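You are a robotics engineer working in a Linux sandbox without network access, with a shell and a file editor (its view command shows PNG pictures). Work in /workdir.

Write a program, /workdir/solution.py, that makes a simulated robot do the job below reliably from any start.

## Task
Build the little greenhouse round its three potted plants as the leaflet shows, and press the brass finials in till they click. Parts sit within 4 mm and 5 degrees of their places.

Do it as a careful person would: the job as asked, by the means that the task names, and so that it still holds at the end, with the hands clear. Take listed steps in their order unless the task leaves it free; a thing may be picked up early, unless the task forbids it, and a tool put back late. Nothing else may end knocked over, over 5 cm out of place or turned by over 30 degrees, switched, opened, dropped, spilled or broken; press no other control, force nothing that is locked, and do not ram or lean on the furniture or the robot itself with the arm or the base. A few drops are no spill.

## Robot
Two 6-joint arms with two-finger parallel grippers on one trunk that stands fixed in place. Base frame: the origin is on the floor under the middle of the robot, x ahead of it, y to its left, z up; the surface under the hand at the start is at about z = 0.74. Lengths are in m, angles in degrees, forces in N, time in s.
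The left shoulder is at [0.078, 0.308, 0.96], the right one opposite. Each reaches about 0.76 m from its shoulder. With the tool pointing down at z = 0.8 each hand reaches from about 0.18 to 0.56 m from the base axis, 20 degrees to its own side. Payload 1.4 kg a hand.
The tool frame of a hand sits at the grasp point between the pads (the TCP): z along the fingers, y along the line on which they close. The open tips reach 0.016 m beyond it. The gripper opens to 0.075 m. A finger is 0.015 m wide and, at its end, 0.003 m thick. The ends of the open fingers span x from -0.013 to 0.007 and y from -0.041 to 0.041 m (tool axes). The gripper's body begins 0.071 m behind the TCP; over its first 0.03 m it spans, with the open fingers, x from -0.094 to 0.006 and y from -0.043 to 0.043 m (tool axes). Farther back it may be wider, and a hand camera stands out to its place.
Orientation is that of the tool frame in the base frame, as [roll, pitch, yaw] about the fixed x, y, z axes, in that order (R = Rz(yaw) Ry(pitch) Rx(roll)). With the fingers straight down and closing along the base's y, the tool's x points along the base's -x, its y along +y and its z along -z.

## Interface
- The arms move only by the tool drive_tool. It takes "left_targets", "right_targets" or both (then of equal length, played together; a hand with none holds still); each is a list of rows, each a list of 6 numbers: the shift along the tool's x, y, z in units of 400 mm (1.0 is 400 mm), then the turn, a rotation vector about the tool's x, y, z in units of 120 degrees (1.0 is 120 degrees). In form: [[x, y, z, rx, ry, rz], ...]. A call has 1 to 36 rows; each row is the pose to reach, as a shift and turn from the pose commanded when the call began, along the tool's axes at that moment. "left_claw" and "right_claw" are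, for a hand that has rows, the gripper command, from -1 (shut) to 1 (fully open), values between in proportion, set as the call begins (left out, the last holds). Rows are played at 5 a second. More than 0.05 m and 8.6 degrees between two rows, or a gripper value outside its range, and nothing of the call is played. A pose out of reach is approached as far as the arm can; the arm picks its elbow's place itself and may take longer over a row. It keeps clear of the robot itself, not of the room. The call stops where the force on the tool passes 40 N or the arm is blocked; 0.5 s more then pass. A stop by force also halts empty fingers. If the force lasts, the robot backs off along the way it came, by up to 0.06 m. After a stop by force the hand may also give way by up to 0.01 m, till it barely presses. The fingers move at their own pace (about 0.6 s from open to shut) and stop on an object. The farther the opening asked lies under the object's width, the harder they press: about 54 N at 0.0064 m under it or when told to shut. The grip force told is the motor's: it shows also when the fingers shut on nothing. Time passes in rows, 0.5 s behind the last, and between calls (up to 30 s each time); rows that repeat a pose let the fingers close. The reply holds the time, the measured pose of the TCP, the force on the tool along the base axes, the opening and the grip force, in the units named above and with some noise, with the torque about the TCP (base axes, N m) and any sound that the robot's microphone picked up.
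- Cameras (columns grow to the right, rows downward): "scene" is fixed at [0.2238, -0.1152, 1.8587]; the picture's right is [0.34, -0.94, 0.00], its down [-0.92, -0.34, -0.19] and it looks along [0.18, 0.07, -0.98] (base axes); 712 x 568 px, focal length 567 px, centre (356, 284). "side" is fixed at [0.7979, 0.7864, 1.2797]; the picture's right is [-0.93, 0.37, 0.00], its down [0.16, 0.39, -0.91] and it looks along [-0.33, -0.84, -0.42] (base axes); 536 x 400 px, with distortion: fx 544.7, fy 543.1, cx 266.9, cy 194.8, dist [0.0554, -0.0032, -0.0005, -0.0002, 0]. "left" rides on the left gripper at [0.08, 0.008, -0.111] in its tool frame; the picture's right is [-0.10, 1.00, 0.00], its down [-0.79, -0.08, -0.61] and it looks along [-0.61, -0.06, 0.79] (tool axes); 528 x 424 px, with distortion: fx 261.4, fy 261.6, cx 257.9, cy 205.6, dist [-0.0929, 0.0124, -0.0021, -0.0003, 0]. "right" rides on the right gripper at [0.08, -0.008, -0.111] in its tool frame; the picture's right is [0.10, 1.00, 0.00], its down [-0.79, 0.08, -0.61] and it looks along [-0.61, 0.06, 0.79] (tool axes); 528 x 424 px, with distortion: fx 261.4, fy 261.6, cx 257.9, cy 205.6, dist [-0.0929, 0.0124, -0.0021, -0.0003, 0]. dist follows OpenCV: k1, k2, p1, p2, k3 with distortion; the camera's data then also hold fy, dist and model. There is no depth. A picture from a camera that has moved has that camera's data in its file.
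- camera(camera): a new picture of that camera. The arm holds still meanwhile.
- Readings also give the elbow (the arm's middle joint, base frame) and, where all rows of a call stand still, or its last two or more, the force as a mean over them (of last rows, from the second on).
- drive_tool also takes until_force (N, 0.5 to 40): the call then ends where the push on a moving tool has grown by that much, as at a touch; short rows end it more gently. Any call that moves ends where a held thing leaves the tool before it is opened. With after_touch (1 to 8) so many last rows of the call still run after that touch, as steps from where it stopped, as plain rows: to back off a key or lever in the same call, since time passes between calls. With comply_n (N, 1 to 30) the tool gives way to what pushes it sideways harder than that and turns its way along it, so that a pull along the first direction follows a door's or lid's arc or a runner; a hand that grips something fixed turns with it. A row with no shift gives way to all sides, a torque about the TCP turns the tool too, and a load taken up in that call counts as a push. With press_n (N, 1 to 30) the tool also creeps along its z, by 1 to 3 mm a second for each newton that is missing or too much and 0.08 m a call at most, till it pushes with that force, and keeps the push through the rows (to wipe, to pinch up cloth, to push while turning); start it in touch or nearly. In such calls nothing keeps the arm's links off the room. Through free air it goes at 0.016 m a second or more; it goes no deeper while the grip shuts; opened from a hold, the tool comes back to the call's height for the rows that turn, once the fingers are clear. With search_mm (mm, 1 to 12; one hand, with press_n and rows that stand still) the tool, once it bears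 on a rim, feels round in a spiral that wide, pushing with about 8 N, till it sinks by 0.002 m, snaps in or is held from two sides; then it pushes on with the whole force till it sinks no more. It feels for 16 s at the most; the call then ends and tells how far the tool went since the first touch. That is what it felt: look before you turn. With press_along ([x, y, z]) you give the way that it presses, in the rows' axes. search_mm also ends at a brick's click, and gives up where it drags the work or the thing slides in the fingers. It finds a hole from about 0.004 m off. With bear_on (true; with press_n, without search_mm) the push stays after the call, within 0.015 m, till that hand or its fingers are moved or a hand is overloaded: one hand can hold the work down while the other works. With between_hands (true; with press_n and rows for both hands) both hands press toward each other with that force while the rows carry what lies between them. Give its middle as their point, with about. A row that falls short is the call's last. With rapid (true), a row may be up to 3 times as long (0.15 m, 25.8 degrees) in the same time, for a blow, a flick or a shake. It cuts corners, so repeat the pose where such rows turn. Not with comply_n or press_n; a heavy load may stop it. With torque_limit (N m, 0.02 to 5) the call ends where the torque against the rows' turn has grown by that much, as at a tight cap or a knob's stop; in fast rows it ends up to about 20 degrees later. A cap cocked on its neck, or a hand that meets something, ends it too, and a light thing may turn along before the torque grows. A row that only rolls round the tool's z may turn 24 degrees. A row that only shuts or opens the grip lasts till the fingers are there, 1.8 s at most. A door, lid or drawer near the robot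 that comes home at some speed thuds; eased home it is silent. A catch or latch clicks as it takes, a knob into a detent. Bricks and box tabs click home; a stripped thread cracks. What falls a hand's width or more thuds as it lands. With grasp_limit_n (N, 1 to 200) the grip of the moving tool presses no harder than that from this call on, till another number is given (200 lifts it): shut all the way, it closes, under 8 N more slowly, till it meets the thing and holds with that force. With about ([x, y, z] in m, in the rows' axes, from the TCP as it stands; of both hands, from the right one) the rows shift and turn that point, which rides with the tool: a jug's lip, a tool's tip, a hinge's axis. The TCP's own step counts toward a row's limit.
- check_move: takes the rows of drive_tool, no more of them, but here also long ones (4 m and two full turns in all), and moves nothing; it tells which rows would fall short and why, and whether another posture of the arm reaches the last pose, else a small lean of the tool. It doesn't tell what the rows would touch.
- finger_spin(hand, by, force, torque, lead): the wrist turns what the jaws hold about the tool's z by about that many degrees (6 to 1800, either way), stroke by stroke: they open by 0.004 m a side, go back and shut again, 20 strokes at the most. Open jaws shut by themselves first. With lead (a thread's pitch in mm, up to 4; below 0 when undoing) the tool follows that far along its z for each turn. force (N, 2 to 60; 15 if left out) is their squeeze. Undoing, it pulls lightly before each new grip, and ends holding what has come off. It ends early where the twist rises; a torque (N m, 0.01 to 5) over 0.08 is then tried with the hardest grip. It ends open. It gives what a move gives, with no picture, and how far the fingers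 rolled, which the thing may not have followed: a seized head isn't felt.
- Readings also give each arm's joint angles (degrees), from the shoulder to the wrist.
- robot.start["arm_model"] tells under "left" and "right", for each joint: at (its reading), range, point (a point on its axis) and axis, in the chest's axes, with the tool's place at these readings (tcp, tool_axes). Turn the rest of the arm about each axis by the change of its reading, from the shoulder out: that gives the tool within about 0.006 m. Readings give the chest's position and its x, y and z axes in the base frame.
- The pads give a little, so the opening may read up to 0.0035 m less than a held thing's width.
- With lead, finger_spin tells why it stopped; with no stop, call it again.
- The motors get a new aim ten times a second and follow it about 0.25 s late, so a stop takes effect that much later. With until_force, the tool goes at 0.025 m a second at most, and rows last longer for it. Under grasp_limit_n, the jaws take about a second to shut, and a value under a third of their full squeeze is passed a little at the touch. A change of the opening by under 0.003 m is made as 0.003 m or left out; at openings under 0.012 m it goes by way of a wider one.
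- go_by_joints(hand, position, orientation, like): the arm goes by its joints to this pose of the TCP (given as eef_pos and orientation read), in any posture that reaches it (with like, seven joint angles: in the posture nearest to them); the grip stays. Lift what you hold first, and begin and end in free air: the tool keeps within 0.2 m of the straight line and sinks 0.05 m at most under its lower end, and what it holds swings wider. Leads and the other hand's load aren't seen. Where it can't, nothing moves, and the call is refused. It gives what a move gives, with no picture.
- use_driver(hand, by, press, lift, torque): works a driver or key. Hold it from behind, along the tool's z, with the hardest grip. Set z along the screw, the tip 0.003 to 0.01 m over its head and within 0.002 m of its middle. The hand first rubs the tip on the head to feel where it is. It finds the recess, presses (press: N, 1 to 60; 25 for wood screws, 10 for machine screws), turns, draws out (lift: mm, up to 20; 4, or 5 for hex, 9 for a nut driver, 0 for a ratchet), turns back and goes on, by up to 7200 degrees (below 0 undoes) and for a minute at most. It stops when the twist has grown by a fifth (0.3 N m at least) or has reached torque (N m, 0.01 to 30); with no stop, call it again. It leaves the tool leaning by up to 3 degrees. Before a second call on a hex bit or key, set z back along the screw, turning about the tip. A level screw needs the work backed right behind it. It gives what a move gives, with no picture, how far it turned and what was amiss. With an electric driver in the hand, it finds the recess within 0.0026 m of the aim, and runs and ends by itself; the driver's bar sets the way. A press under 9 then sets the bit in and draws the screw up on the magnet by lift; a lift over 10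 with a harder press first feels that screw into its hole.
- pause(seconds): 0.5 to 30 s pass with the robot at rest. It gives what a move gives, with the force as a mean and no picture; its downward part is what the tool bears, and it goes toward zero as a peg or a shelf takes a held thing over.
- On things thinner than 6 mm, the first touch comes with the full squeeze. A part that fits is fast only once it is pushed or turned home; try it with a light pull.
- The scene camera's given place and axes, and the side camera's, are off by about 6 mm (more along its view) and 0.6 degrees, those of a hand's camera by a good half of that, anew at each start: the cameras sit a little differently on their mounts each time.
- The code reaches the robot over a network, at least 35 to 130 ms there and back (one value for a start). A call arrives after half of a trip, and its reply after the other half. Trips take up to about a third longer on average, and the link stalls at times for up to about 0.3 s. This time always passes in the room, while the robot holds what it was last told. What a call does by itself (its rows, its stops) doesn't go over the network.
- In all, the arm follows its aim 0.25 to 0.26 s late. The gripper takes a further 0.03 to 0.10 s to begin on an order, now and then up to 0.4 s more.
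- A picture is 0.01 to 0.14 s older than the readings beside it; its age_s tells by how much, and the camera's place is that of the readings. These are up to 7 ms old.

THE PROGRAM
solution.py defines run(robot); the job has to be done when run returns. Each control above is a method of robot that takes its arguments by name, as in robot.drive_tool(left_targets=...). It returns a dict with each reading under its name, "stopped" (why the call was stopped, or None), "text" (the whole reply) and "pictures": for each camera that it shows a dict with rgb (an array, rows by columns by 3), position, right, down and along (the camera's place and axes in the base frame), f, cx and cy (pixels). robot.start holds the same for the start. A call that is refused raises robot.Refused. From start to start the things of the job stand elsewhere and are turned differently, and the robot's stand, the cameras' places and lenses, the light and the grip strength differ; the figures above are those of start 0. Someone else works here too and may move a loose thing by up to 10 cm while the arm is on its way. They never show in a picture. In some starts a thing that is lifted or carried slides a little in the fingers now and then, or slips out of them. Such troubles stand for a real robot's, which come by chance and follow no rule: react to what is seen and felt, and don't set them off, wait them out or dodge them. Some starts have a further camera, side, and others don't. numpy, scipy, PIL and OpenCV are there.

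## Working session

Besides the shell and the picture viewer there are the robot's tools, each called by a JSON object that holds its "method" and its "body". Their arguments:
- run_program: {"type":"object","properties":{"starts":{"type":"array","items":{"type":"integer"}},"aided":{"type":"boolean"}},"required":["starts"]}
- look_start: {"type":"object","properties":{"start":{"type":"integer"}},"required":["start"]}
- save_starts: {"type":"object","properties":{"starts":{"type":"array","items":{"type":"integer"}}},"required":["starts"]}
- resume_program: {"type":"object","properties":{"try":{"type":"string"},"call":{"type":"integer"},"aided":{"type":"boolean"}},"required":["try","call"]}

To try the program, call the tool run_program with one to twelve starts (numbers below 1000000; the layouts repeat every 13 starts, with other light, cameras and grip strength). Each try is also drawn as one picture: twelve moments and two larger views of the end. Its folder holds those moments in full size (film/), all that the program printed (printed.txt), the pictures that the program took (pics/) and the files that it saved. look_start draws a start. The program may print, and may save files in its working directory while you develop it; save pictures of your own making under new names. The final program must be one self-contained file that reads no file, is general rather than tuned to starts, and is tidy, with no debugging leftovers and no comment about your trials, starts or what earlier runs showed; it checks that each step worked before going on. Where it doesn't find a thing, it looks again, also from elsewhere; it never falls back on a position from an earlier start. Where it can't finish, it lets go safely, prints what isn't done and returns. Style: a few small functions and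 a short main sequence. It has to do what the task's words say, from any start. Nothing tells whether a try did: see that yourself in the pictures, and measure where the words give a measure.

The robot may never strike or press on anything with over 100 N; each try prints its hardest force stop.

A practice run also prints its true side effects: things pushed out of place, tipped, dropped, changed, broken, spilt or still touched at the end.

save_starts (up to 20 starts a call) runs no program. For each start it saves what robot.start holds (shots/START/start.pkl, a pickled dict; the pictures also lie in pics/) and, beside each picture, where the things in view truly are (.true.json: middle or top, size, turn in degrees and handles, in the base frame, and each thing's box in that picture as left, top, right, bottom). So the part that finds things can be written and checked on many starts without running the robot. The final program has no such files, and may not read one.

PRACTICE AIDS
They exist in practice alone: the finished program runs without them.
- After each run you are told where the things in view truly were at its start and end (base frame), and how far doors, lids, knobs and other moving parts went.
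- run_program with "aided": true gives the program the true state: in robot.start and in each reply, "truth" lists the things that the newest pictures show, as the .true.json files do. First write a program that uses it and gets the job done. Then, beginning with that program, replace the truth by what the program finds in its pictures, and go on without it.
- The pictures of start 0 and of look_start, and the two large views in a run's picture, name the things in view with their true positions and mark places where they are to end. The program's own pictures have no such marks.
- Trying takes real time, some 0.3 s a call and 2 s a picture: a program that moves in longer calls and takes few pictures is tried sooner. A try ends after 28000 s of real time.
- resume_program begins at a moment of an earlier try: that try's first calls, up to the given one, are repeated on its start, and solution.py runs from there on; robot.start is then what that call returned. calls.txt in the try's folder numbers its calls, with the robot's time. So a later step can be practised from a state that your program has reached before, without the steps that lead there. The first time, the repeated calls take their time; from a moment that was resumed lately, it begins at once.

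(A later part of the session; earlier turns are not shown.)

```bash
cd /workdir; cat src/e_shop.py
```

```text
# ---------------------------------------------------------------- the workplace: what is where, looking at it, and getting about in it

STANDOFF = 0.035


class Trouble(Exception):
    """A step did not work as planned; the caller looks again and tries anew."""


class GivingUp(Exception):
    """There is no use in trying on."""


def sliding(millimetres):
    """The doubt about the base or the mat when it may have slid so far."""
    return doubt((millimetres, millimetres, 0.02), (0.01, 0.01, 0.5 * millimetres))


class Part(Body):
    def __init__(self, name, parent, local, unsure):
        super().__init__(name, KINDS[name].shape)
        self.kind, self.home, self.width, self.inspected = KINDS[name], None, 0.0, False
        self.shown = self.due = self.plain = 0.0  # share of its edges in the last look, their number, and the share from overhead
        self.put(parent, local, unsure)

    def middle(self):
        return apply(self.pose, self.shape.middle)[0]

    def feet(self):
        return apply(self.local, self.kind.feet)

    def slip(self, millimetres, degrees):
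        """The doubt that comes of sliding between the pads, along a rack, or about on what the part stands on."""
        if self.parent.name == "mat" and self.name not in LOOSE and self.local[2, 2] > 0.98:
            return doubt(millimetres * np.array([0.15, 1, 0.15]), degrees * np.array([0.15, 0.4, 0.15]))
        square, pivot = (Y, 0 * Z) if self.parent.name == "hand" else (Z, apply(self.local, self.shape.middle)[0])
        carry = adjoint(inv(self.local) @ pose(pivot))
        return carry @ doubt(millimetres * (1 - square), degrees * square) @ carry.T

    def unsettle(self, millimetres, degrees):
        self.doubt = self.doubt + self.slip(millimetres, degrees) + doubt(millimetres / 4, degrees / 4)


class Shop:
    def __init__(self, robot):
        self.robot, self.random = robot, np.random.default_rng(0)
        self.arms = [Arm(self, hand) for hand in HANDS]
        for arm in self.arms:
            arm.read(robot.start)
            arm.lens = View(robot.start["pictures"][arm.hand], arm.eye)
        self.mat, self.trunk = Body("mat", mat_shape()), Body("trunk", TRUNK)
        self.base, self.room = Body("base", base_shape(), self.mat), Body("room", surroundings())
        self.base.doubt = sliding(0.5)
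        self.parts, self.mirages, self.leads, self.given_up, self.heard, self.overhead = [], [], [], [], "", None
        self.berths = [(name, self.mat, pose(place)) for name, place in RACKED]

    def call(self, control, **arguments):
        try:
            reply = getattr(self.robot, control)(**arguments)
        except self.robot.Refused as reason:
            raise Trouble(f"the robot refuses: {reason}") from None
        for arm in self.arms if control != "camera" else ():
            arm.read(reply)
        self.heard += str(reply.get("heard") or "")
        return reply

    def forget(self, part):
        """Give a part up as lost, and note where to look for it first. What is given up twice at one spot is a mirage."""
        self.parts.remove(part)
        spot = apply(inv(self.mat.pose), part.middle())[0]
        self.mirages += [spot] * (part.parent is self.mat)
        self.leads.append(spot * (1, 1, 0))
        for arm in self.arms:
            arm.held = None if arm.held is part else arm.held

    def check_holds(self):
        for arm in self.arms:
            if (part := arm.held) and arm.opening < max(part.width - 0.005, 0.0009):
                self.forget(part)
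                raise Trouble(f"the {part.name} has slipped out")

    def jolt(self, millimetres):
        """Allow for the base having slid on the mat, and the parts on it having shifted in their play."""
        self.base.doubt = self.base.doubt + sliding(millimetres)
        for part in self.parts:
            if part.parent is self.base:
                part.doubt = part.doubt + doubt((0.4, 0.4, 0.1), 0.2)

    def other(self, arm):
        return self.arms[arm is self.arms[0]]

    def holder(self):
        return next((arm for arm in self.arms if arm.held), None)

    def standing(self, but=None):
        """All that is not carried."""
        return [self.mat, self.base, self.room, self.trunk] + [p for p in self.parts if p.hangs_on(self.mat) and p is not but]

    def obstacles(self, arm):
        other = self.other(arm)
        return self.standing() + other.bodies + [other.held] * bool(other.held)

    def everything(self):
        return [self.mat, self.base, self.room, self.trunk] + self.parts + self.arms[0].bodies + self.arms[1].bodies

    def picture(self, camera):
        return self.call("camera", camera=camera)["pictures"][camera]

    def view(self, arm):
        return View(self.picture(arm.hand), arm.eye)

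    def look(self, arms, wanted=None):
        """Take pictures from these hands, and fit the hands and the parts in sight to them. True if the wanted part shows."""
        views, scene = [self.view(arm) for arm in arms], self.everything()
        movers = [arm for arm in self.arms if arm in arms or (wanted and arm.held is wanted)]
        slopes = [arm.errors.slopes(arm.q, arm.strain) for arm in movers]
        for arm, H in zip(movers, slopes):
            arm.body.doubt = H @ arm.errors.cov @ H.T + doubt(0.1, 0.02)
        loose, built = ([root] + [p for p in self.parts if p.parent is root and p is not wanted] for root in (self.mat, self.base))
        shaken = self.base.doubt[0, 0] > 0.001 ** 2
        for arm, view in zip(arms, views):
            rough_fit(arm.body, outlines([view], loose + built * (not shaken), scene, 8))
        if shaken:
            rough_fit(self.base, outlines(views, built, scene, 6))
        for arm, view in zip(arms, views):
            fine_fit([arm.body] + [self.base] * bool(shaken), outlines([view], loose + built, scene, 8), (5.0, 3.0))
        if shaken:
            refind(self.base, built, views, scene, sliding(6))
        for arm, view in zip(arms, views):
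            if support(outlines([view], loose + built, scene, 8)) < 0.25:
                arm.body.local, view.lost = arm.body.expected, True
        if wanted:
            self.make_out(wanted, views, scene)
        for reaches, spacing in (((3.0,), 6), ((2.0, 1.5), 4)):
            lines = outlines([v for v in views if not v.lost], loose + built, scene, 1.5 * spacing)
            lines += outlines(views, [wanted] * bool(wanted), scene, 0.6 * spacing)
            parts = [p for p in self.parts if any(o.body is p for o in lines)]
            left = fine_fit([arm.body for arm in movers] + parts + [self.base], lines, reaches)
        self.base.put(self.mat, self.base.local, left[-6:, -6:] + sliding(0.1))
        blocks = [left[i:i + 6, i:i + 6] for i in range(0, len(left), 6)]
        for part in self.parts:
            own = [o for o in lines if o.body is part]
            part.shown, part.due = support(own), sum(o.worth.sum() for o in own)
        for part, rest in zip(parts, blocks[len(movers):]):
            part.put(part.parent, *((part.local, rest + doubt(0.2, 0.2)) if part.shown > 0.35 else (part.expected, part.doubt)))
        for arm, H, rest in zip(movers, slopes, blocks):
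            arm.errors.learn(H, arm.body.doubt, rest, twist_of(inv(arm.body.expected) @ arm.body.local))
            arm.update()
        return bool(wanted) and wanted.shown > 0.4

    def make_out(self, part, views, scene):
        """Get a part near its pose in the pictures. It may have slid or swung, and one that lies may be the other way round."""
        middle, unsure, tries = apply(part.local, part.shape.middle)[0], part.doubt, []
        lies, sight = part.parent is self.mat and abs(part.local[2, 2]) < 0.5, unit(views[0].eye.pose[:3, 3] - part.middle())
        starts = [part.local]
        if lies and part.name in ("post", "finial") and abs(sight @ part.pose[:3, 2]) < 0.7:
            starts.append(pose(middle, turn(Z, 180)) @ pose(-middle) @ part.local)
        stages = [(0, 1, starts), (1, 0.72, starts)]
        if lies and part.name == "finial" and margin(middle) < 0.015 and sight[2] > 0.6:
            starts, unsure = by_colour(self, part, views[0])
            stages = [(0, 1, starts)]
        if part.parent is self.base:
            starts += [pose(drop * Z) @ part.local for drop in part.kind.drops[1:]]
            part.doubt, lines = doubt(0.6, 0.5), outlines(views, [part], scene, 3)
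            fine_fit([part], lines, (3.0, 2.0))
            tries.append((support(lines) + 0.15 * (support(lines) > 0.45), starts[0], part.local, part.doubt))
        if part.parent.name == "hand":
            down = -part.parent.pose[2, :3] * (1, 0, 1)
            stages.append((2, 0.45, [pose(way * down, turn(Y, angle)) @ part.local for way in (0, 0.012) for angle in (0, -18, 18, -40, 40)][1:]))
        for stage, enough, some in stages:
            for start in some if max([t[0] for t in tries], default=0) <= enough else ():
                part.put(part.parent, start)
                part.doubt = unsure + bool(stage) * part.slip(6, 7)
                for unknown in [part.slip(6, 7) + doubt(0.1, 0.1)] * bool(stage) + [unsure + doubt(1.0, 0.7)]:
                    rough_fit(part, outlines(views, [part], scene, 3), unknown)
                for reach in (4.0, 2.5):
                    lines = outlines(views, [part], scene, 3)
                    fine_fit([part], lines, (reach,))
                tries.append((support(lines) - 0.06 * stage, start, part.local, part.doubt))
        _, part.expected, part.local, part.doubt = max(tries, key=lambda t: t[0])

    def insight(self, arm, part, free):
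        """What a look from an arm would tell of some bodies, going by the edges near the feet of a held part."""
        feet, H = apply(part.pose, part.kind.feet), 0
        near = [b for b in [self.base] + self.parts if b.shape.distance(apply(inv(b.pose), feet)).min() < 0.04]
        for o in outlines([arm.lens], near, self.everything(), 6):
            J = np.einsum("ni,nij->nj", o.normal, o.motion(free))
            away = norm(apply(o.body.pose, o.points)[:, None] - feet).min(1)
            H = H + J.T @ (J * (o.worth * o.sure / (1 + (away / 0.03) ** 2))[:, None])
        return H

    def blur(self, arm, T, ways):
        """For each set of joint angles of the other arm, the doubt that a look would leave about the feet of a part held at a pose."""
        part, watcher, blurs = arm.held, self.other(arm), []
        arm.show(arm.ik(T))
        free, feet = [arm.body, part, watcher.body], apply(part.pose, part.kind.feet)
        known = np.linalg.inv(block_diag(doubt(3, 1), part.slip(3, 4) + doubt(1, 1), doubt(3, 1))) + self.insight(arm, part, free)
        J = np.concatenate([shifts(body.pose, feet) for body in free[:2]], 2) * np.array([1, 1, 0.4])[:, None]
        for q in ways:
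            watcher.show(q)
            left = np.linalg.inv(known + self.insight(watcher, part, free))[:12, :12]
            blurs.append(np.sqrt(np.einsum("nij,jk,nik->n", J, left, J).mean()))
        for each in self.arms:
            each.show(each.q)
        return np.array(blurs)

    def gaps(self, arm, q, opening, bodies):
        """How far the arm and its load keep from the bodies, at each set of joint angles."""
        balls, own = arm.balls(q, opening)
        if arm.held:
            balls = np.concatenate([balls, carried(arm.frames(q)[-1] @ arm.held.local, arm.held.kind.balls)], -2)
        return np.minimum(clearance(balls, bodies), own + 0.02)

    def kept_upright(self, arm, ways):
        """These ways with more corners, each turned so that the held pot stands upright there."""
        inner = np.concatenate([np.linspace(ways[:, k], ways[:, k + 1], n + 1, axis=1)[:, 1:] for k, n in enumerate((1, 5, 1))], 1)[:, :-1]
        T = arm.frames(inner)[-1] @ arm.held.local
        inner = arm.ik(pose(T[..., :3, 3], rot(np.cross(T[..., :3, 2], Z)) @ T[..., :3, :3]) @ inv(arm.held.local))
        ways = np.concatenate([ways[:, :1], inner, ways[:, -1:]], 1)
        halfway = arm.frames((ways[:, 1:] + ways[:, :-1]) / 2)[-1] @ arm.held.local
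        return ways[np.all(arm.room(inner) > 2, 1) & np.all(halfway[..., 2, 2] > 0.93, 1)]

    def route(self, arm, goal, opening):
        """Corners of a clear way to the goal: straight if possible, else the shortest among some random raised ones."""
        bodies, start = self.obstacles(arm), arm.q
        ends = self.gaps(arm, np.array([start, goal]), opening, bodies)
        upright = arm.held and arm.held.name in POTS and (arm.frames(np.array([start, goal]))[-1] @ arm.held.local)[:, 2, 2].min() > 0.95
        lift = np.array([0, -1, 0.1, 0.9, 0, 0])
        for spread in (0, 0.05, 0.12, 0.2, 0.3, 0.45, 0.15, 0.3):
            count = 80 if spread else 1
            shares = self.random.uniform((0, 0.7), (0.3, 1), (count, 2))[..., None]
            vias = start + shares * (goal - start) + spread * self.random.normal(size=(count, 2, 6))
            vias += (0.35 + spread) * bool(spread) * self.random.uniform(size=(count, 2, 1)) * lift
            vias = np.clip(vias, np.minimum(LOW + 0.12, np.minimum(start, goal)), np.maximum(HIGH - 0.12, np.maximum(start, goal)))
            ways = np.concatenate([np.broadcast_to(start, (count, 1, 6)), vias, np.broadcast_to(goal, (count, 1, 6))], 1)
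            ways = self.kept_upright(arm, ways) if upright else ways
            ways = ways[np.argsort(norm(np.diff(ways, axis=1) * (1, 1, 1, 0.6, 0.5, 0.3)).sum(1))]
            for some in (ways[i:i + 8] for i in range(0, len(ways), 8)):
                counts = [14] + [26 // (ways.shape[1] - 3)] * (ways.shape[1] - 3) + [14]
                q = np.concatenate([np.linspace(some[:, k], some[:, k + 1], n, axis=1) for k, n in enumerate(counts)], 1)
                tips = fk(arm.hand, q)[..., :3, 3]
                gone, ahead = tips - tips[:, :1], tips - tips[:, -1:]
                needed = np.minimum(ends[0] + 0.2 * norm(gone), ends[1] + 0.2 * norm(ahead)) - 0.003
                lowest = np.minimum(tips[:, :1, 2] + 0.5 * norm(gone[..., :2]), tips[:, -1:, 2] + 0.5 * norm(ahead[..., :2])) - 0.01
                clear = np.all((tips[..., 2] > np.minimum(lowest, MAT_TOP + 0.09)) & (q[..., 1] > min(start[1], goal[1], 0) - 0.2), 1)
                clear[clear] = np.all(self.gaps(arm, q[clear], opening, bodies) >= np.minimum(needed[clear], 0.022), 1) if clear.any() else False
                if clear.any():
                    return some[clear.argmax()]
        return None

    def draw_off(self, arm):
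        """Move a hand a little backward or upward, by the way with the most room."""
        T = arm.body.pose
        ways = np.array([unit(k * Z - (1 - k) * T[:3, 2] + 1e-6) for k in (0.5, 0.75, 0.25, 1, 0)])
        q = arm.ik(pose(ways[:, None] * STANDOFF * np.array([0.2, 0.45, 0.7, 1])[:, None]) @ T)
        gaps = self.gaps(arm, q, arm.opening, self.obstacles(arm))
        way = ways[(gaps.min(1) + 0.1 * gaps.mean(1) + 0.002 * np.minimum(arm.room(q).min(1) - 2, 0)).argmax()]
        arm.line(pose(STANDOFF * way) @ T, 0.007)

    def go(self, arm, goal, opening=None, alone=False):
        """Bring an arm to these joint angles, with the other one out of the way if need be."""
        other, width = self.other(arm), max(arm.opening, opening or 0)
        movable = not (alone or other.held)
        if movable and self.gaps(arm, goal[None], width, other.bodies)[0] < 0.025:
            self.park(other)
        if self.gaps(arm, arm.q[None], width, self.obstacles(arm))[0] < 0.008:
            self.draw_off(arm)
        corners = self.route(arm, goal, width)
        if corners is None and movable:
            self.park(other)
            corners = self.route(arm, goal, width)
        if corners is None:
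            self.draw_off(arm)
            corners = self.route(arm, goal, width)
        if corners is None or not arm.travel(corners, opening):
            arm.shunned.append(arm.frames(goal)[-1])
            raise Trouble(f"no clear way for the {arm.hand} arm")

    def resting(self, arm):
        return np.radians([55 * SIDE[arm.hand], 0, -5, 75, 0, 0])

    def park(self, arm):
        if norm(arm.q - self.resting(arm)) > 0.15:
            self.go(arm, self.resting(arm), alone=True)

    def clear_away(self):
        """Park both arms, the one with more room first."""
        for arm in sorted(self.arms, key=lambda a: -SIDE[a.hand] * a.body.pose[1, 3]):
            self.park(arm)

    def watch(self, arm, points, keep_off=(), near=0.2, steep=0.6, judge=None):
        """Bring an arm's camera to where it sees the points best, clear of the given bodies. A judge may add costs of its own."""
        count, middle = 15000, points.mean(0)
        back = turn(Z, self.random.uniform(0, 360, count)) @ turn(Y, self.random.uniform(5, 80, count)) @ Z
        side = unit(np.cross(Z, back))
        aimed = np.stack([side, np.cross(-back, side), -back], -1) @ turn(Z, self.random.uniform(-180, 180, count)) @ turn(X, -19)
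        q = np.vstack([arm.q, arm.ik(pose(middle + back * self.random.uniform(near, near + 0.18, (count, 1)), aimed) @ inv(arm.eye.local))])
        q = q[((arm.room(q) > 6) & (np.abs(q[:, 4]) < 1.1)) | (np.arange(len(q)) == 0)][:1000]
        balls, own = arm.balls(q, 0.0)
        clear = (own > 0.01) & (clearance(balls, self.standing() + list(keep_off), 0.04) > 0.03)
        if not clear.any():
            return False
        q = q[clear]
        tools = arm.frames(q)[-1]
        eyes = tools @ arm.eye.local
        seen = apply(inv(eyes), points)
        framed = (np.abs(seen[..., 0]) < 0.75 * seen[..., 2]) & (np.abs(seen[..., 1] + 0.38 * seen[..., 2]) < 0.32 * seen[..., 2])
        costs = 6 * norm(seen).mean(1) + 4 * (1 - framed.mean(1)) + 0.25 * norm(q - arm.q) + 0.4 * (norm(q - arm.q) > 0) + 2 * arm.qualms(tools)
        costs += 1.5 * (unit(eyes[:, :3, 3] - middle)[:, 2] - steep) ** 2
        best = np.argsort(costs)[:60]
        for i in best:
            rays = points - eyes[i, :3, 3]
            costs[i] += 4 * np.mean(cast(self.standing() + list(keep_off), eyes[i, :3, 3], unit(rays))[0] < norm(rays) - 0.02)
        best = best[np.argsort(costs[best])[:24]]
        goal = q[best[(costs[best] + (judge(q[best]) if judge else 0)).argmin()]]
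        if norm(goal - arm.q) > 0:
            self.go(arm, goal, 0.0)
        return True
```

```bash
cd /workdir; cat src/g_find.py
```

```text
# ---------------------------------------------------------------- finding the kit and its loose parts

def camera_pose(picture):
    return pose(picture["position"], np.array([picture["right"], picture["down"], picture["along"]]).T)


def level_grid(low, high, height, grain):
    x, y = np.meshgrid(*(np.arange(a, b + grain / 2, grain) for a, b in zip(low, high)), indexing="ij")
    return np.stack([x, y, np.full(x.shape, height)], -1)


def from_above(bodies, reach, grain):
    """The height and material of some bodies, seen from straight above on a square grid."""
    half = np.ceil(reach / grain) * grain
    grid = level_grid((-half, -half), (half, half), 0.0, grain)
    depth, material, _ = cast(bodies, 20 * Z, unit(grid.reshape(-1, 3) - 20 * Z))
    return 20 - depth.reshape(grid.shape[:2]), material.reshape(grid.shape[:2])


def scene_view(shop):
    return View(shop.picture("scene"), shop.overhead)


def find_kit(shop, picture):
    """Place the mat, and the scene camera with it. False if the picture does not bear it out."""
    shop.overhead = Body("scene camera")
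    shop.overhead.put(None, camera_pose(picture), doubt((6, 6, 10), 0.6))
    view, grid = View(picture, shop.overhead), level_grid((-0.1, -0.9), (1.2, 0.9), MAT_TOP, 0.004)
    tone = sample(view.tones, view.project(grid))
    green = np.clip((-0.12 - tone[..., 1]) / 0.1, 0, 1).astype(np.float32)
    found = []
    for yaw in range(-12, 13, 3):
        shop.mat.put(None, pose(R=turn(Z, yaw)))
        material = from_above([shop.mat, shop.base], 0.48, 0.004)[1]
        mat = (material == MATERIAL["mat"]).astype(np.float32)
        score = cv2.filter2D(green, -1, 2 * mat - cv2.dilate(mat, np.ones((35, 35))), borderType=cv2.BORDER_CONSTANT)
        found.append((score.max(), yaw, grid.reshape(-1, 3)[score.argmax()]))
    _, yaw, middle = max(found, key=lambda f: f[0])
    shop.mat.put(None, pose(middle, turn(Z, yaw)), doubt((15, 15, 0.3), (0.02, 0.02, 3)))
    shop.room.put(None, shop.mat.pose)
    shop.parts = [Part(name, shop.mat, pose(place), doubt(0.8, 0.8)) for name, place in RACKED]
    for reaches in ((6.0, 4.0), (3.0, 2.0)):
        lines = outlines([view], [shop.mat, shop.base] + shop.parts, shop.everything())
        fine_fit([shop.mat, shop.overhead], lines, reaches)
        shop.room.put(None, shop.mat.pose)
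    return support([o for o in lines if o.body is shop.base]) > 0.4


def lying(shape, x, y, R):
    """The pose of a part that lies in this attitude with its middle over a point, and the doubt about it."""
    corners = (shape.corners - shape.middle) @ R.T + (x, y, 0)
    under = corners[corners[:, 2] < corners[:, 2].min() + 0.002]
    on, beside = margin(np.array([x, y])) > 0.003, margin(under).max() < 0
    height, unsure = (0, 0.5) if on else (-TABLE_DEPTH, 0.7) if beside else (-TABLE_DEPTH / 2, 4)
    axes = np.kron(np.eye(2), R.T)
    spread = doubt((3, 3, unsure), (2 * unsure, 2 * unsure, np.degrees(0.005 / norm(shape.high - shape.low))))
    return pose((x, y, height - corners[:, 2].min()), R) @ pose(-shape.middle), axes @ spread @ axes.T


def evidence(shop, view, grid, materials):
    """For some materials, how much more the picture looks like them than like the bare mat or table, from 0 to 1."""
    origin, points = view.eye.pose[:3, 3], apply(shop.mat.pose, grid)
    uv = view.project(points)
    coarse = points[::2, ::2]
    behind = cast(shop.everything(), origin, unit(coarse.reshape(-1, 3) - origin))[1].reshape(coarse.shape[:2])
    behind = np.kron(behind, np.ones((2, 2), int))[:len(grid), :grid.shape[1]]
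    behind[~view.inside(uv) | (apply(inv(view.eye.pose), points)[..., 2] < 0)] = MATERIAL["clutter"]
    tone = sample(view.tones, uv)
    mat, table = behind == MATERIAL["mat"], np.isin(behind, (MATERIAL["table"], MATERIAL["unknown"]))
    usual = [np.median(tone[ground], 0) if ground.sum() > 200 else TONES[MATERIAL[name]]
             for ground, name in ((mat, "mat"), (behind == MATERIAL["table"], "table"))]
    near = [cv2.dilate(ground.astype(np.uint8), np.ones((5, 5))) > 0 for ground in (mat, table)]
    free, found = cv2.erode((mat | table).astype(np.uint8), np.ones((2, 2))), {}
    for m in materials:
        glinting = m == MATERIAL["brass"]
        weights = (0.25 if glinting else 1, 1, 1)
        bare = np.min([np.where(n, norm((tone - colour) * weights), 9) for n, colour in zip(near, usual)], 0)
        off = norm((tone - usual[0] + TONES[MATERIAL["mat"]] - TONES[m]) * weights)
        share = 0.8 * bare ** 2 / (bare ** 2 + off ** 2 + 0.0025) * np.exp(-8 * off ** 2) if glinting else bare / (bare + off + 0.03)
        found[m] = (free * share).astype(np.float32)
    return found


def candidates(shop, view, name, R, count, area=mm((-300, -460), (260, 560)), grain=0.002):
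    """The places in an area where a part in this attitude looks most likely from above, as (score, x, y, attitude)."""
    kind = KINDS[name]
    reach = norm(kind.shape.high - kind.shape.middle) + 0.008
    height, material = from_above([Body(name, kind.shape, None, lying(kind.shape, 0, 0, R)[0])], reach, grain / 2)
    there = np.isfinite(height).astype(np.uint8)
    ring = np.subtract(*(cv2.dilate(there, np.ones((1 + round(width / grain),) * 2)) for width in (0.024, 0.008)))
    sizes = {m: np.sqrt(np.sum(material == m)) for m in np.unique(material[there > 0])}
    stencils = {m: 4 * ((material == m) / size ** 2 - ring / ring.sum()) * size / sum(sizes.values()) for m, size in sizes.items()}
    grid = level_grid(*area, np.median(height[there > 0]) - 0.008 * (name in POTS), grain)
    grid[..., 2] -= TABLE_DEPTH * (margin(grid) < 0)
    likely = evidence(shop, view, grid, sizes)
    yaws = np.arange(0, 360 / len(kind.turns) if R[2, 2] > 0.99 else 360, np.degrees(2 * grain / reach))
    scores = np.zeros((len(yaws),) + grid.shape[:2], np.float32)
    for (i, yaw), m in itertools.product(enumerate(yaws), sizes):
        spin = cv2.getRotationMatrix2D((len(there) // 2,) * 2, yaw, 1)
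        stencil = cv2.warpAffine(cv2.GaussianBlur(stencils[m], (3, 3), 0), spin, there.shape)[::2, ::2]
        scores[i] += cv2.filter2D(likely[m], -1, stencil, borderType=cv2.BORDER_CONSTANT)
    best, yaw, found = scores.max(0), yaws[scores.argmax(0)], []
    ground = apply(shop.mat.pose, grid.reshape(-1, 3) * (1, 1, 0) + 0.005 * Z)
    gaps = [body.shape.distance(apply(inv(body.pose), ground)).reshape(best.shape) for body in (shop.mat, shop.room)]
    best[(np.min(gaps, 0) < 0.004) | (np.min(gaps, 0) > 0.0145)] = 0  # in a rack or behind the leaflet, or off the table
    for _ in range(count):
        i = np.unravel_index(best.argmax(), best.shape)
        found.append((best[i], *grid[i][:2], turn(Z, yaw[i]) @ R))
        best[norm(grid - grid[i]) < 0.015] = 0
    return found


def by_colour(shop, finial, view):
    """Poses to try for a lying finial, with their doubt. Its edges alone mislead on the brown table, so its colour gives the lead."""
    known, middle = finial.local, apply(finial.local, finial.shape.middle)[0]
    finial.local = pose(-Z)
    score, x, y, R = candidates(shop, view, "finial", FLAT, 1, middle[:2] + mm((-40, -40), (40, 40)), 0.001)[0]
    finial.local = known
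    if score < 0.3:
        return [known], finial.doubt
    (one, unsure), (other, _) = (lying(finial.shape, x, y, turn(Z, yaw) @ R) for yaw in (0, 180))
    return [one, other] + [known] * int(finial.doubt[2, 2] < 0.002 ** 2), unsure / 4


def sightings(shop, view, name):
    """Parts of this name that a view may show, lying about or standing in a berth, each with its merit."""
    kind, close, found = KINDS[name], view.eye is not shop.overhead, []
    guesses = [(score, Part(name, shop.mat, *lying(kind.shape, x, y, attitude))) for R in kind.rests[:1 + close]
               for score, x, y, attitude in candidates(shop, view, name, R, 5)]
    guesses += [(None, Part(name, parent, place, doubt(1.5, 1.5))) for what, parent, place in shop.berths if what == name and close]
    taken = 2 * [p.middle() for p in shop.parts] + [apply(shop.mat.pose, spot)[0] for spot in shop.mirages]
    for score, part in guesses:
        if close and part.parent is shop.mat and outlines([view], [part], shop.everything() + [part], 2):
            shop.make_out(part, [view], shop.everything() + [part])
        lines = outlines([view], [part], shop.everything() + [part], 2)
        if lines and sum(norm(part.middle() - place) < 0.012 for place in taken) < 2:
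            fine_fit([part], lines, (2.5, 2.0))
            part.put(part.parent, part.local, part.doubt)
            borne, others = support(lines), [body for body in shop.standing() if body is not shop.room]
            part.plain = 0 if close else borne
            if score is None:
                found.append((2.5 * (borne - 0.45), part))
            elif borne > (0.4 if name == "finial" else 0.5) * close and clearance(carried(pose(0.005 * Z) @ part.pose, kind.balls)[None], others)[0] > -0.005:
                found.append((score * (0.4 + borne) + 0.5 * max(borne - 0.7, 0) * (name != "finial"), part))
    return found


def search(shop, view, least):
    """Add to the known parts the missing ones that a view shows, the plainest first. Gives them with their merits."""
    names, found = missing(shop), []
    while names:
        rivals = set(names) & set(POTS) if names[0] in POTS else names[:1]
        merit, part = max([s for name in sorted(rivals) for s in sightings(shop, view, name)], key=lambda s: s[0], default=(0, None))
        if merit > least:
            shop.parts.append(part)
            found.append((merit, part))
            names.remove(part.name)
        else:
            names = [name for name in names if name not in rivals]
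    return found


def fit_mount(shop, arm):
    """Find how a hand's camera sits from where it sees the fingers."""
    shots = []
    for opening in (OPEN, 0.02):
        arm.grip(opening)
        shots.append((shop.view(arm), hand_bodies(arm.opening)))
    for _, (palm, *_) in shots:
        palm.put(None, arm.body.pose)
    arm.eye.put(arm.body, MOUNTS[arm.hand], doubt(2.5, 0.25))
    for reaches in ((7.0, 4.0), (3.0, 2.0)):
        fine_fit([arm.eye], [o for view, hand in shots for o in outlines([view], hand[1:], hand)], reaches)


def get_bearings(shop, arm):
    """Learn an arm's errors by looking at the kit from a few sides."""
    for i, middle in enumerate([mm(-20, 60 * SIDE[arm.hand], 20), mm(-90, 200, 20), mm(-40, 0, 20)]):
        shop.watch(arm, apply(shop.mat.pose, middle + mm((-90, -120, 0), (90, 120, 0), (-90, 120, 0), (90, -120, 0))), near=0.3 - 0.03 * i)
        if i == 0:
            fit_mount(shop, arm)
        shop.look([arm])
    shop.park(arm)


def spare(shop, name):
    return [p for p in shop.parts if p.name == name and p.home is None]


def missing(shop):
    return list((Counter(LOOSE + [name for name, _ in RACKED]) - Counter(p.name for p in shop.parts)).elements())


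def hover(shop, spot, reach, **wishes):
    """Bring a hand camera over a spot of the mat. Gives its arm."""
    points = apply(shop.mat.pose, spot + np.c_[reach * SQUARE, np.zeros(4)])
    arms = shop.arms[::1 if points[:, 1].mean() > 0 else -1]
    return next((arm for arm in arms if shop.watch(arm, points, **wishes)), None)


def peer(shop, spot):
    """Search round a spot of the mat with a hand camera."""
    if missing(shop) and (arm := hover(shop, spot, 0.08, near=0.22, steep=0.9)):
        shop.look([arm])
        search(shop, shop.view(arm), 0.25)


def inspect(shop, finial):
    """See from straight above which way a finial points. The views on the way to a grip often show it end-on."""
    if arm := hover(shop, apply(finial.local, finial.shape.middle)[0], 0.03, near=0.16, steep=1.5):
        finial.inspected = shop.look([arm], finial)


def follow_leads(shop):
    while shop.leads:
        peer(shop, shop.leads.pop())


def take_stock(shop, needed=None):
    """See from overhead that the spare parts lie where they did, and look for the missing ones: where they were last
    known to be, from overhead, and at last all over the mat."""
    follow_leads(shop)
    shop.clear_away()
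    view = scene_view(shop)
    for body, reach in ((shop.mat, 6), (shop.mat, 20), (shop.base, 10)):
        refind(body, [b for b in [shop.mat, shop.base] + shop.parts if b.hangs_on(body)], [view], shop.everything(), sliding(reach))
    for part in [p for p in shop.parts if p.name in LOOSE and p.home is None]:
        before, part.plain = part.plain, support(outlines([view], [part], shop.everything(), 2))
        if part.plain < 0.75 * before - 0.15:
            shop.forget(part)
    for merit, part in search(shop, view, 0.1):
        if merit < 0.3:
            shop.forget(part)
            shop.berths.append((part.name, shop.mat, part.local))
    follow_leads(shop)
    for _ in range(2 if missing(shop) != shop.given_up or (needed and not spare(shop, needed)) else 0):
        for y, x in itertools.product((420, 270, 120, -30, -180, -330), (-180, 10)):
            peer(shop, mm(x, y, 0))
        shop.mirages = [] if missing(shop) else shop.mirages
    shop.given_up = missing(shop)
    for finial in spare(shop, "finial") * (needed == "finial"):
        if not finial.inspected and finial.parent is shop.mat:
            inspect(shop, finial)


def survey(shop):
    for arm in shop.arms:
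        arm.sync()
        arm.travel(np.array([arm.q, shop.resting(arm)]))
    if not any(find_kit(shop, shop.picture("scene")) for _ in range(3)):
        raise Trouble("the kit is not in sight")
    search(shop, scene_view(shop), 0.3)
    for arm in shop.arms:
        get_bearings(shop, arm)
```

```bash
cd /workdir; sed -n 1,290p src/h_work.py
```

```text
# ---------------------------------------------------------------- taking, passing and setting parts

HOVER = 0.007


def raised(T, height):
    return pose(height * Z) @ T


def held_grip(arm):
    return Grips(inv(arm.held.local)[None], np.array([arm.held.width]), np.zeros(1))


def attach(arm, part, grip):
    """Hang a part on the hand that has shut on it. The pads centre it and turn it square."""
    slip = twist_of(inv(arm.body.pose) @ part.pose @ grip.poses[0]) * (1, 0, 1, 0, 1, 0)
    part.put(arm.body, nudge(slip) @ inv(grip.poses[0]), doubt(1.2, 1.5))
    arm.held, part.width, part.home, part.plain = part, grip.widths[0], None, 0.0


def straddle(shop, part, grip):
    """The tool pose for a grip, set off along its closing line where a finger would come close to what is beside the part."""
    shifts = np.linspace(-0.005, 0.005, 11) * (part.parent is shop.mat)
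    poses = part.pose @ grip.poses[0] @ pose(np.outer(shifts, Y))
    gaps = clearance(hand_balls(raised(poses, 0.003), grip.opening()[0]), shop.standing(but=part), 0.004)
    return poses[(np.minimum(gaps, grip.spread / 2 + 0.0025 - np.abs(shifts)) - 0.2 * np.abs(shifts)).argmax()]


def reach_round(shop, arm, part, grip, way, eyes):
    """Bring the open fingers round a part, looking again at each stage."""
    target = lambda distance: pose(distance * way) @ straddle(shop, part, grip)

    def approach(distance, pace):
        if arm.room(arm.ik(target(distance))) < 0 or not arm.line(target(distance), pace):
            raise Trouble(f"the {part.name} is out of reach")

    for distance in (STANDOFF, 0.012):
        for _ in range(2):
            approach(distance, 0.01)
            if not shop.look(eyes, part) and part.due > 25 and distance == STANDOFF and part.hangs_on(shop.mat):
                raise Trouble(f"the {part.name} no longer shows")
            if norm(arm.misses(target(distance), PADS))[0] < 0.004:
                break
    arm.settle(target(0.012), PADS, (grip.spread / 2 - 0.0048, 0.004, 0.06), 6)
    approach(0, 0.004)
    arm.settle(target(0), PADS, (0.0012, 0.0018, 0.035))
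    if norm(arm.misses(target(0), PADS))[0] > 0.004:
        raise Trouble(f"the fingers do not get round the {part.name}")


def shut(shop, arm, grip):
    """Shut the fingers. If what they meet is not as wide as it should be, open them again and say False."""
    width = grip.widths[0]
    arm.grip(0.0)
    if max(width - 0.004, 0.0009) < arm.opening < width + 0.003:
        return True
    arm.grip(max(grip.opening()[0], min(arm.opening + 0.01, OPEN)))
    shop.draw_off(arm)
    return False


def lift(shop, arm, start):
    """Draw the held part straight up from a tool pose. If it jams in its rack, set it back rather than drag the rack along."""
    part, T, aside = arm.held, highest(shop, arm, start, (0.05, 0.04, 0.032)), 0 * Z
    for _ in range(3):
        arm.follow(arm.ik(pose(aside + np.linspace(0 * Z, (T - start)[:3, 3], 8)) @ start))
        miss = arm.misses(T, PADS)[0]
        if miss[2] < (0.024 if part.name in LOOSE else 0.014):
            return
        aside = aside + miss * (1, 1, 0)
    arm.line(start, 0.005, free=False)
    let_go(shop, arm)
    part.unsettle(5, 4)
    raise Trouble(f"the {part.name} is stuck")


def take(shop, part, arm, grip, way):
    """Pick a part up, unless it turns out to lie so differently that the grip has to be chosen anew."""
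    opening, before = grip.opening()[0], part.pose
    starts = arm.ik(pose(np.array([[0.03], [0.015], [0]]) * unit(way + Z) + STANDOFF * way) @ part.pose @ grip.poses[0])
    gaps = np.where(arm.room(starts) > 2, shop.gaps(arm, starts, opening, shop.standing()), -1)
    shop.go(arm, starts[np.minimum(gaps, 0.015).argmax()], opening)
    if not (shop.look([arm], part) or shop.look([arm], part)):
        shop.forget(part)
        raise Trouble(f"the {part.name} is not where it was seen")
    if norm(apply(part.pose, part.kind.feet) - apply(before, part.kind.feet)).max() > (0.004 if part.name == "finial" else 0.008):
        return
    reach_round(shop, arm, part, grip, way, [arm])
    start = arm.body.pose
    if not shut(shop, arm, grip):
        shop.forget(part)
        raise Trouble(f"the fingers have missed the {part.name}")
    attach(arm, part, grip)
    lift(shop, arm, start)


def let_go(shop, arm):
    part, arm.held = arm.held, None
    arm.relax()
    arm.grip(min(part.width + 0.011, OPEN))
    part.put(shop.mat, inv(shop.mat.pose) @ part.pose, doubt(1.5, 2))
    shop.draw_off(arm)


def fitting_pose(shop, part, goal, depth, height):
    """The pose of a part at some height over its goal on the base, moved as the parts that take it are moved from their places."""
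    mates = [p for p in shop.parts if p.home is not None and p.name not in POTS]
    feet, shifts = apply(raised(goal, height), part.kind.feet), []
    for foot, entry in zip(feet, apply(raised(goal, depth), part.kind.feet)):
        gaps = [m.shape.distance(apply(inv(m.home), entry))[0] for m in mates]
        mate = mates[np.argmin(gaps)] if min(gaps, default=1) < 0.012 else None
        shifts.append(apply(mate.local @ inv(mate.home), foot)[0] - foot if mate else 0 * foot)
    middle, shifts = feet.mean(0), np.array(shifts)
    levers = np.cross(np.eye(3), (feet - middle)[:, None]).transpose(0, 2, 1).reshape(-1, 3)
    tilt = np.linalg.solve(levers.T @ levers + 1e-4 * np.eye(3), levers.T @ shifts.ravel())
    return shop.base.pose @ pose(middle + shifts.mean(0), rot(tilt)) @ pose(-middle) @ raised(goal, height)


def clicked(shop, part):
    return part.name == "finial" and ("snap" in shop.heard or "click" in shop.heard)


def height_left(arm, T, feet):
    return -arm.misses(T, feet)[:, 2].min()


def astray(arm, T, feet):
    return norm(arm.misses(T, feet)[:, :2]).max()


def sink(arm, T, feet, within, force, caught=0):
    """Lower the held part to a tool pose in short moves. Where it catches, bear on it with a sway, up to this force."""
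    least = height_left(arm, T, feet)
    while (left := height_left(arm, T, feet)) > within and caught <= (3 if force else 1) and astray(arm, T, feet) < 0.008:
        step = min(left, 0.003 if caught else 0.008)
        if caught < 2:
            arm.follow(arm.straight(raised(T, left - step - 0.001 - 0.002 * caught), 0.004), free=False)
        else:
            arm.push(force * (caught - 1) / 2, feet, 0.3)
            arm.relax()
        caught = caught + 1 if least - height_left(arm, T, feet) < step / 3 else 0
        least = min(least, height_left(arm, T, feet))
    return left <= within


def see_held(shop, eyes, part):
    if not (shop.look(eyes, part) or shop.look(eyes, part)):
        raise Trouble(f"the {part.name} does not show in the hand")


def rise(arm, T):
    """Take the held part straight up to the height of a tool pose."""
    arm.line(raised(arm.body.pose, max(arm.misses(T, arm.held.feet())[:, 2].max(), 0)), 0.005, free=False)


def dip_in(shop, arm, eyes, tool, depth, aside):
    """Line the held part up over an opening and dip it in. False if it meets the rim."""
    part, bite = arm.held, min(depth, 0.005)
    within = (part.kind.leeway, 0.003, 0.022)
    for _ in range(4):
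        feet, T = part.feet(), arm.over(pose(aside) @ tool(depth), HOVER)
        if worst(arm.amiss(T, feet, within)[0]) < 1.3:
            break
        near = norm(arm.misses(T, feet)).max() < 0.005
        if arm.settle(T, feet, within) and near:
            break
        see_held(shop, eyes, part)
    feet, T = part.feet(), tool(depth - bite)
    for more in (0, 0.002, 0.005, 0.009):
        if height_left(arm, T, feet) > bite / 2 and (not more or astray(arm, T, feet) < 0.004):
            arm.dip(more + height_left(arm, T, feet))
    return astray(arm, T, feet) < 0.004 and sink(arm, T, feet, bite / 2, part.kind.force, 2) and astray(arm, T, feet) < 0.004


def enter(shop, arm, eyes, tool, depth):
    """Get the held part started in its opening. Where it meets the rim, lift it and try a little aside."""
    part, bearing, spread = arm.held, shop.random.uniform(0, 360), 0.002 if arm.shunned else 0.001
    for attempt in range(5):
        aside = turn(Z, bearing + 120 * attempt) @ X * spread * (attempt > 1)
        if all(dip_in(shop, arm, eyes, tool, height, aside) for height in (depth, *part.kind.slots)):
            return True
        rise(arm, tool(depth + HOVER + 0.002))
        part.unsettle(1.5, 2)
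        shop.jolt(1.5)
        see_held(shop, eyes, part)
    return False


def lower(shop, arm, eyes, tool, height):
    """Bring a part that has entered its opening down to a height, and see that it has truly got there."""
    part = arm.held
    for _ in range(3):
        sink(arm, tool(height), part.feet(), 0.0012, part.kind.force)
        arm.relax()
        part.unsettle(1.5, 2)
        shop.jolt(1.5)
        shop.look(eyes, part)
        if astray(arm, tool(height), part.feet()) > 0.004:
            return False
        if height_left(arm, tool(height), part.feet()) < 0.0025:
            return True
    return False


def guide_in(shop, arm, eyes, tool, depth, drop):
    """Take the held part from over its opening to where it is let go. A pane may turn in the fingers once it runs in its slots."""
    slots = arm.held.kind.slots
    if not enter(shop, arm, eyes, tool, depth):
        return False
    if slots:
        arm.grip(0.0, 15)
    return all(lower(shop, arm, eyes, tool, height) for height in [0.6 * top for top in slots] + [drop])


def highest(shop, arm, T, heights):
    """The tool pose raised by the first of these heights that the arm reaches with room to spare."""
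    poses = raised(T, np.array(heights)[:, None])
    q = arm.ik(poses)
    easy = (arm.room(q) > 2) & (shop.gaps(arm, q, arm.opening, shop.standing()) > 0.01)
    return poses[easy.argmax() if easy.any() else -1]


def post_watcher(shop, arm, tool, depth):
    """Bring the other hand's camera to where it adds most to the sight of the held part's feet. Gives the arms to look from."""
    part, other = arm.held, shop.other(arm)
    points = np.vstack([apply(tool(depth + h) @ part.local, part.kind.feet) for h in (0, 0.012)] + [apply(tool(depth) @ part.local, part.shape.middle)])
    ghosts = arm.bodies + [b for h in (0, depth / 2) for b in arm.ghost(tool(h))] + arm.ghost(tool(0) @ pose(-STANDOFF * Z))
    judge = lambda ways: 3 * np.log(shop.blur(arm, tool(depth + HOVER), ways))
    return [arm] + [other] * shop.watch(other, points, ghosts, judge=judge)


def set_in_place(shop, arm, depth, goal, drop):
    """Line the held part up over its place under both cameras, lower it in and let go."""
    part = arm.held
    tool = lambda height: fitting_pose(shop, part, goal, depth, height) @ inv(part.local)
    shop.go(arm, arm.ik(highest(shop, arm, tool(depth), (0.03, 0.022, 0.015))))
    eyes, feet = post_watcher(shop, arm, tool, depth), part.feet()
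    part.unsettle(2.5, 3.5)
    see_held(shop, eyes, part)
    if norm(part.feet() - feet).max() > 0.006:
        return
    if not (guide_in(shop, arm, eyes, tool, depth, drop) or clicked(shop, part)):
        rise(arm, tool(depth + 0.015))
        arm.grip(0.0)
        shop.jolt(3)
        raise Trouble(f"the {part.name} does not go in")
    let_go(shop, arm)
    part.put(shop.base, inv(shop.base.pose) @ fitting_pose(shop, part, goal, depth, 0), doubt(1.5, 1.5))
    shop.jolt(1.5)
    if not shop.look(eyes, part):
        shop.forget(part)
        raise Trouble(f"the {part.name} does not show at its place")


def set_down(shop, arm, spot):
    """Lay the held part on a free spot of the mat."""
    part = arm.held
    shop.go(arm, arm.ik(raised(spot, 0.025) @ inv(part.local)))
    part.unsettle(2.5, 3.5)
    shop.look([arm], part)
    T, middle = spot @ inv(part.local), apply(part.local, part.shape.middle)
    arm.line(raised(T, 0.006), free=False)
    sink(arm, T, middle, 0.001, 0)
    if height_left(arm, T, middle) > 0.007:
        arm.line(raised(T, 0.03), free=False)
        raise Trouble(f"something is in the way of laying the {part.name} down")
    let_go(shop, arm)
    part.put(shop.mat, *lying(part.shape, *apply(part.local, part.shape.middle)[0, :2], (inv(shop.mat.pose) @ spot)[:3, :3]))


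def meeting(shop, arm, plan, grip):
    """Joint angles at which an arm offers its part, and those from which the other comes to take it with this grip."""
    part, other = arm.held, shop.other(arm)
    meetings = plan.meetings(arm, 3000)
    takes = meetings @ part.local @ grip.poses[0]
    poses = [(arm, meetings), (arm, meetings @ pose(-0.05 * Z)), (other, takes), (other, takes @ pose(-0.05 * Z))]
    left = np.min([a.room(a.ik(T)) for a, T in poses], 0)
    costs = np.where(left > 4, 6 * norm(arm.ik(meetings) - arm.q) - np.minimum(left, 25) + 8 * arm.qualms(meetings), np.inf)
    costs += np.maximum(np.degrees(np.max([a.ik(T)[:, 2] for a, T in poses], 0)) - 25, 0)  # the robot holds a tightly folded arm back
    if part.name in POTS:
        costs += 200 * (1 - (meetings @ part.local)[:, 2, 2])
    for i in best_few(costs, 60):
        q = np.array([a.ik(T[i]) for a, T in poses])
        gaps = shop.gaps(arm, q[:2], arm.opening, shop.standing()), shop.gaps(other, q[2:], 0.03, shop.standing())
        if np.min(gaps) > 0.025 and shop.gaps(other, q[2:], 0.03, arm.ghost(meetings[i])).min() > 0.008:
            return q[0], q[3]
    raise Trouble("the hands find no place to meet")
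```

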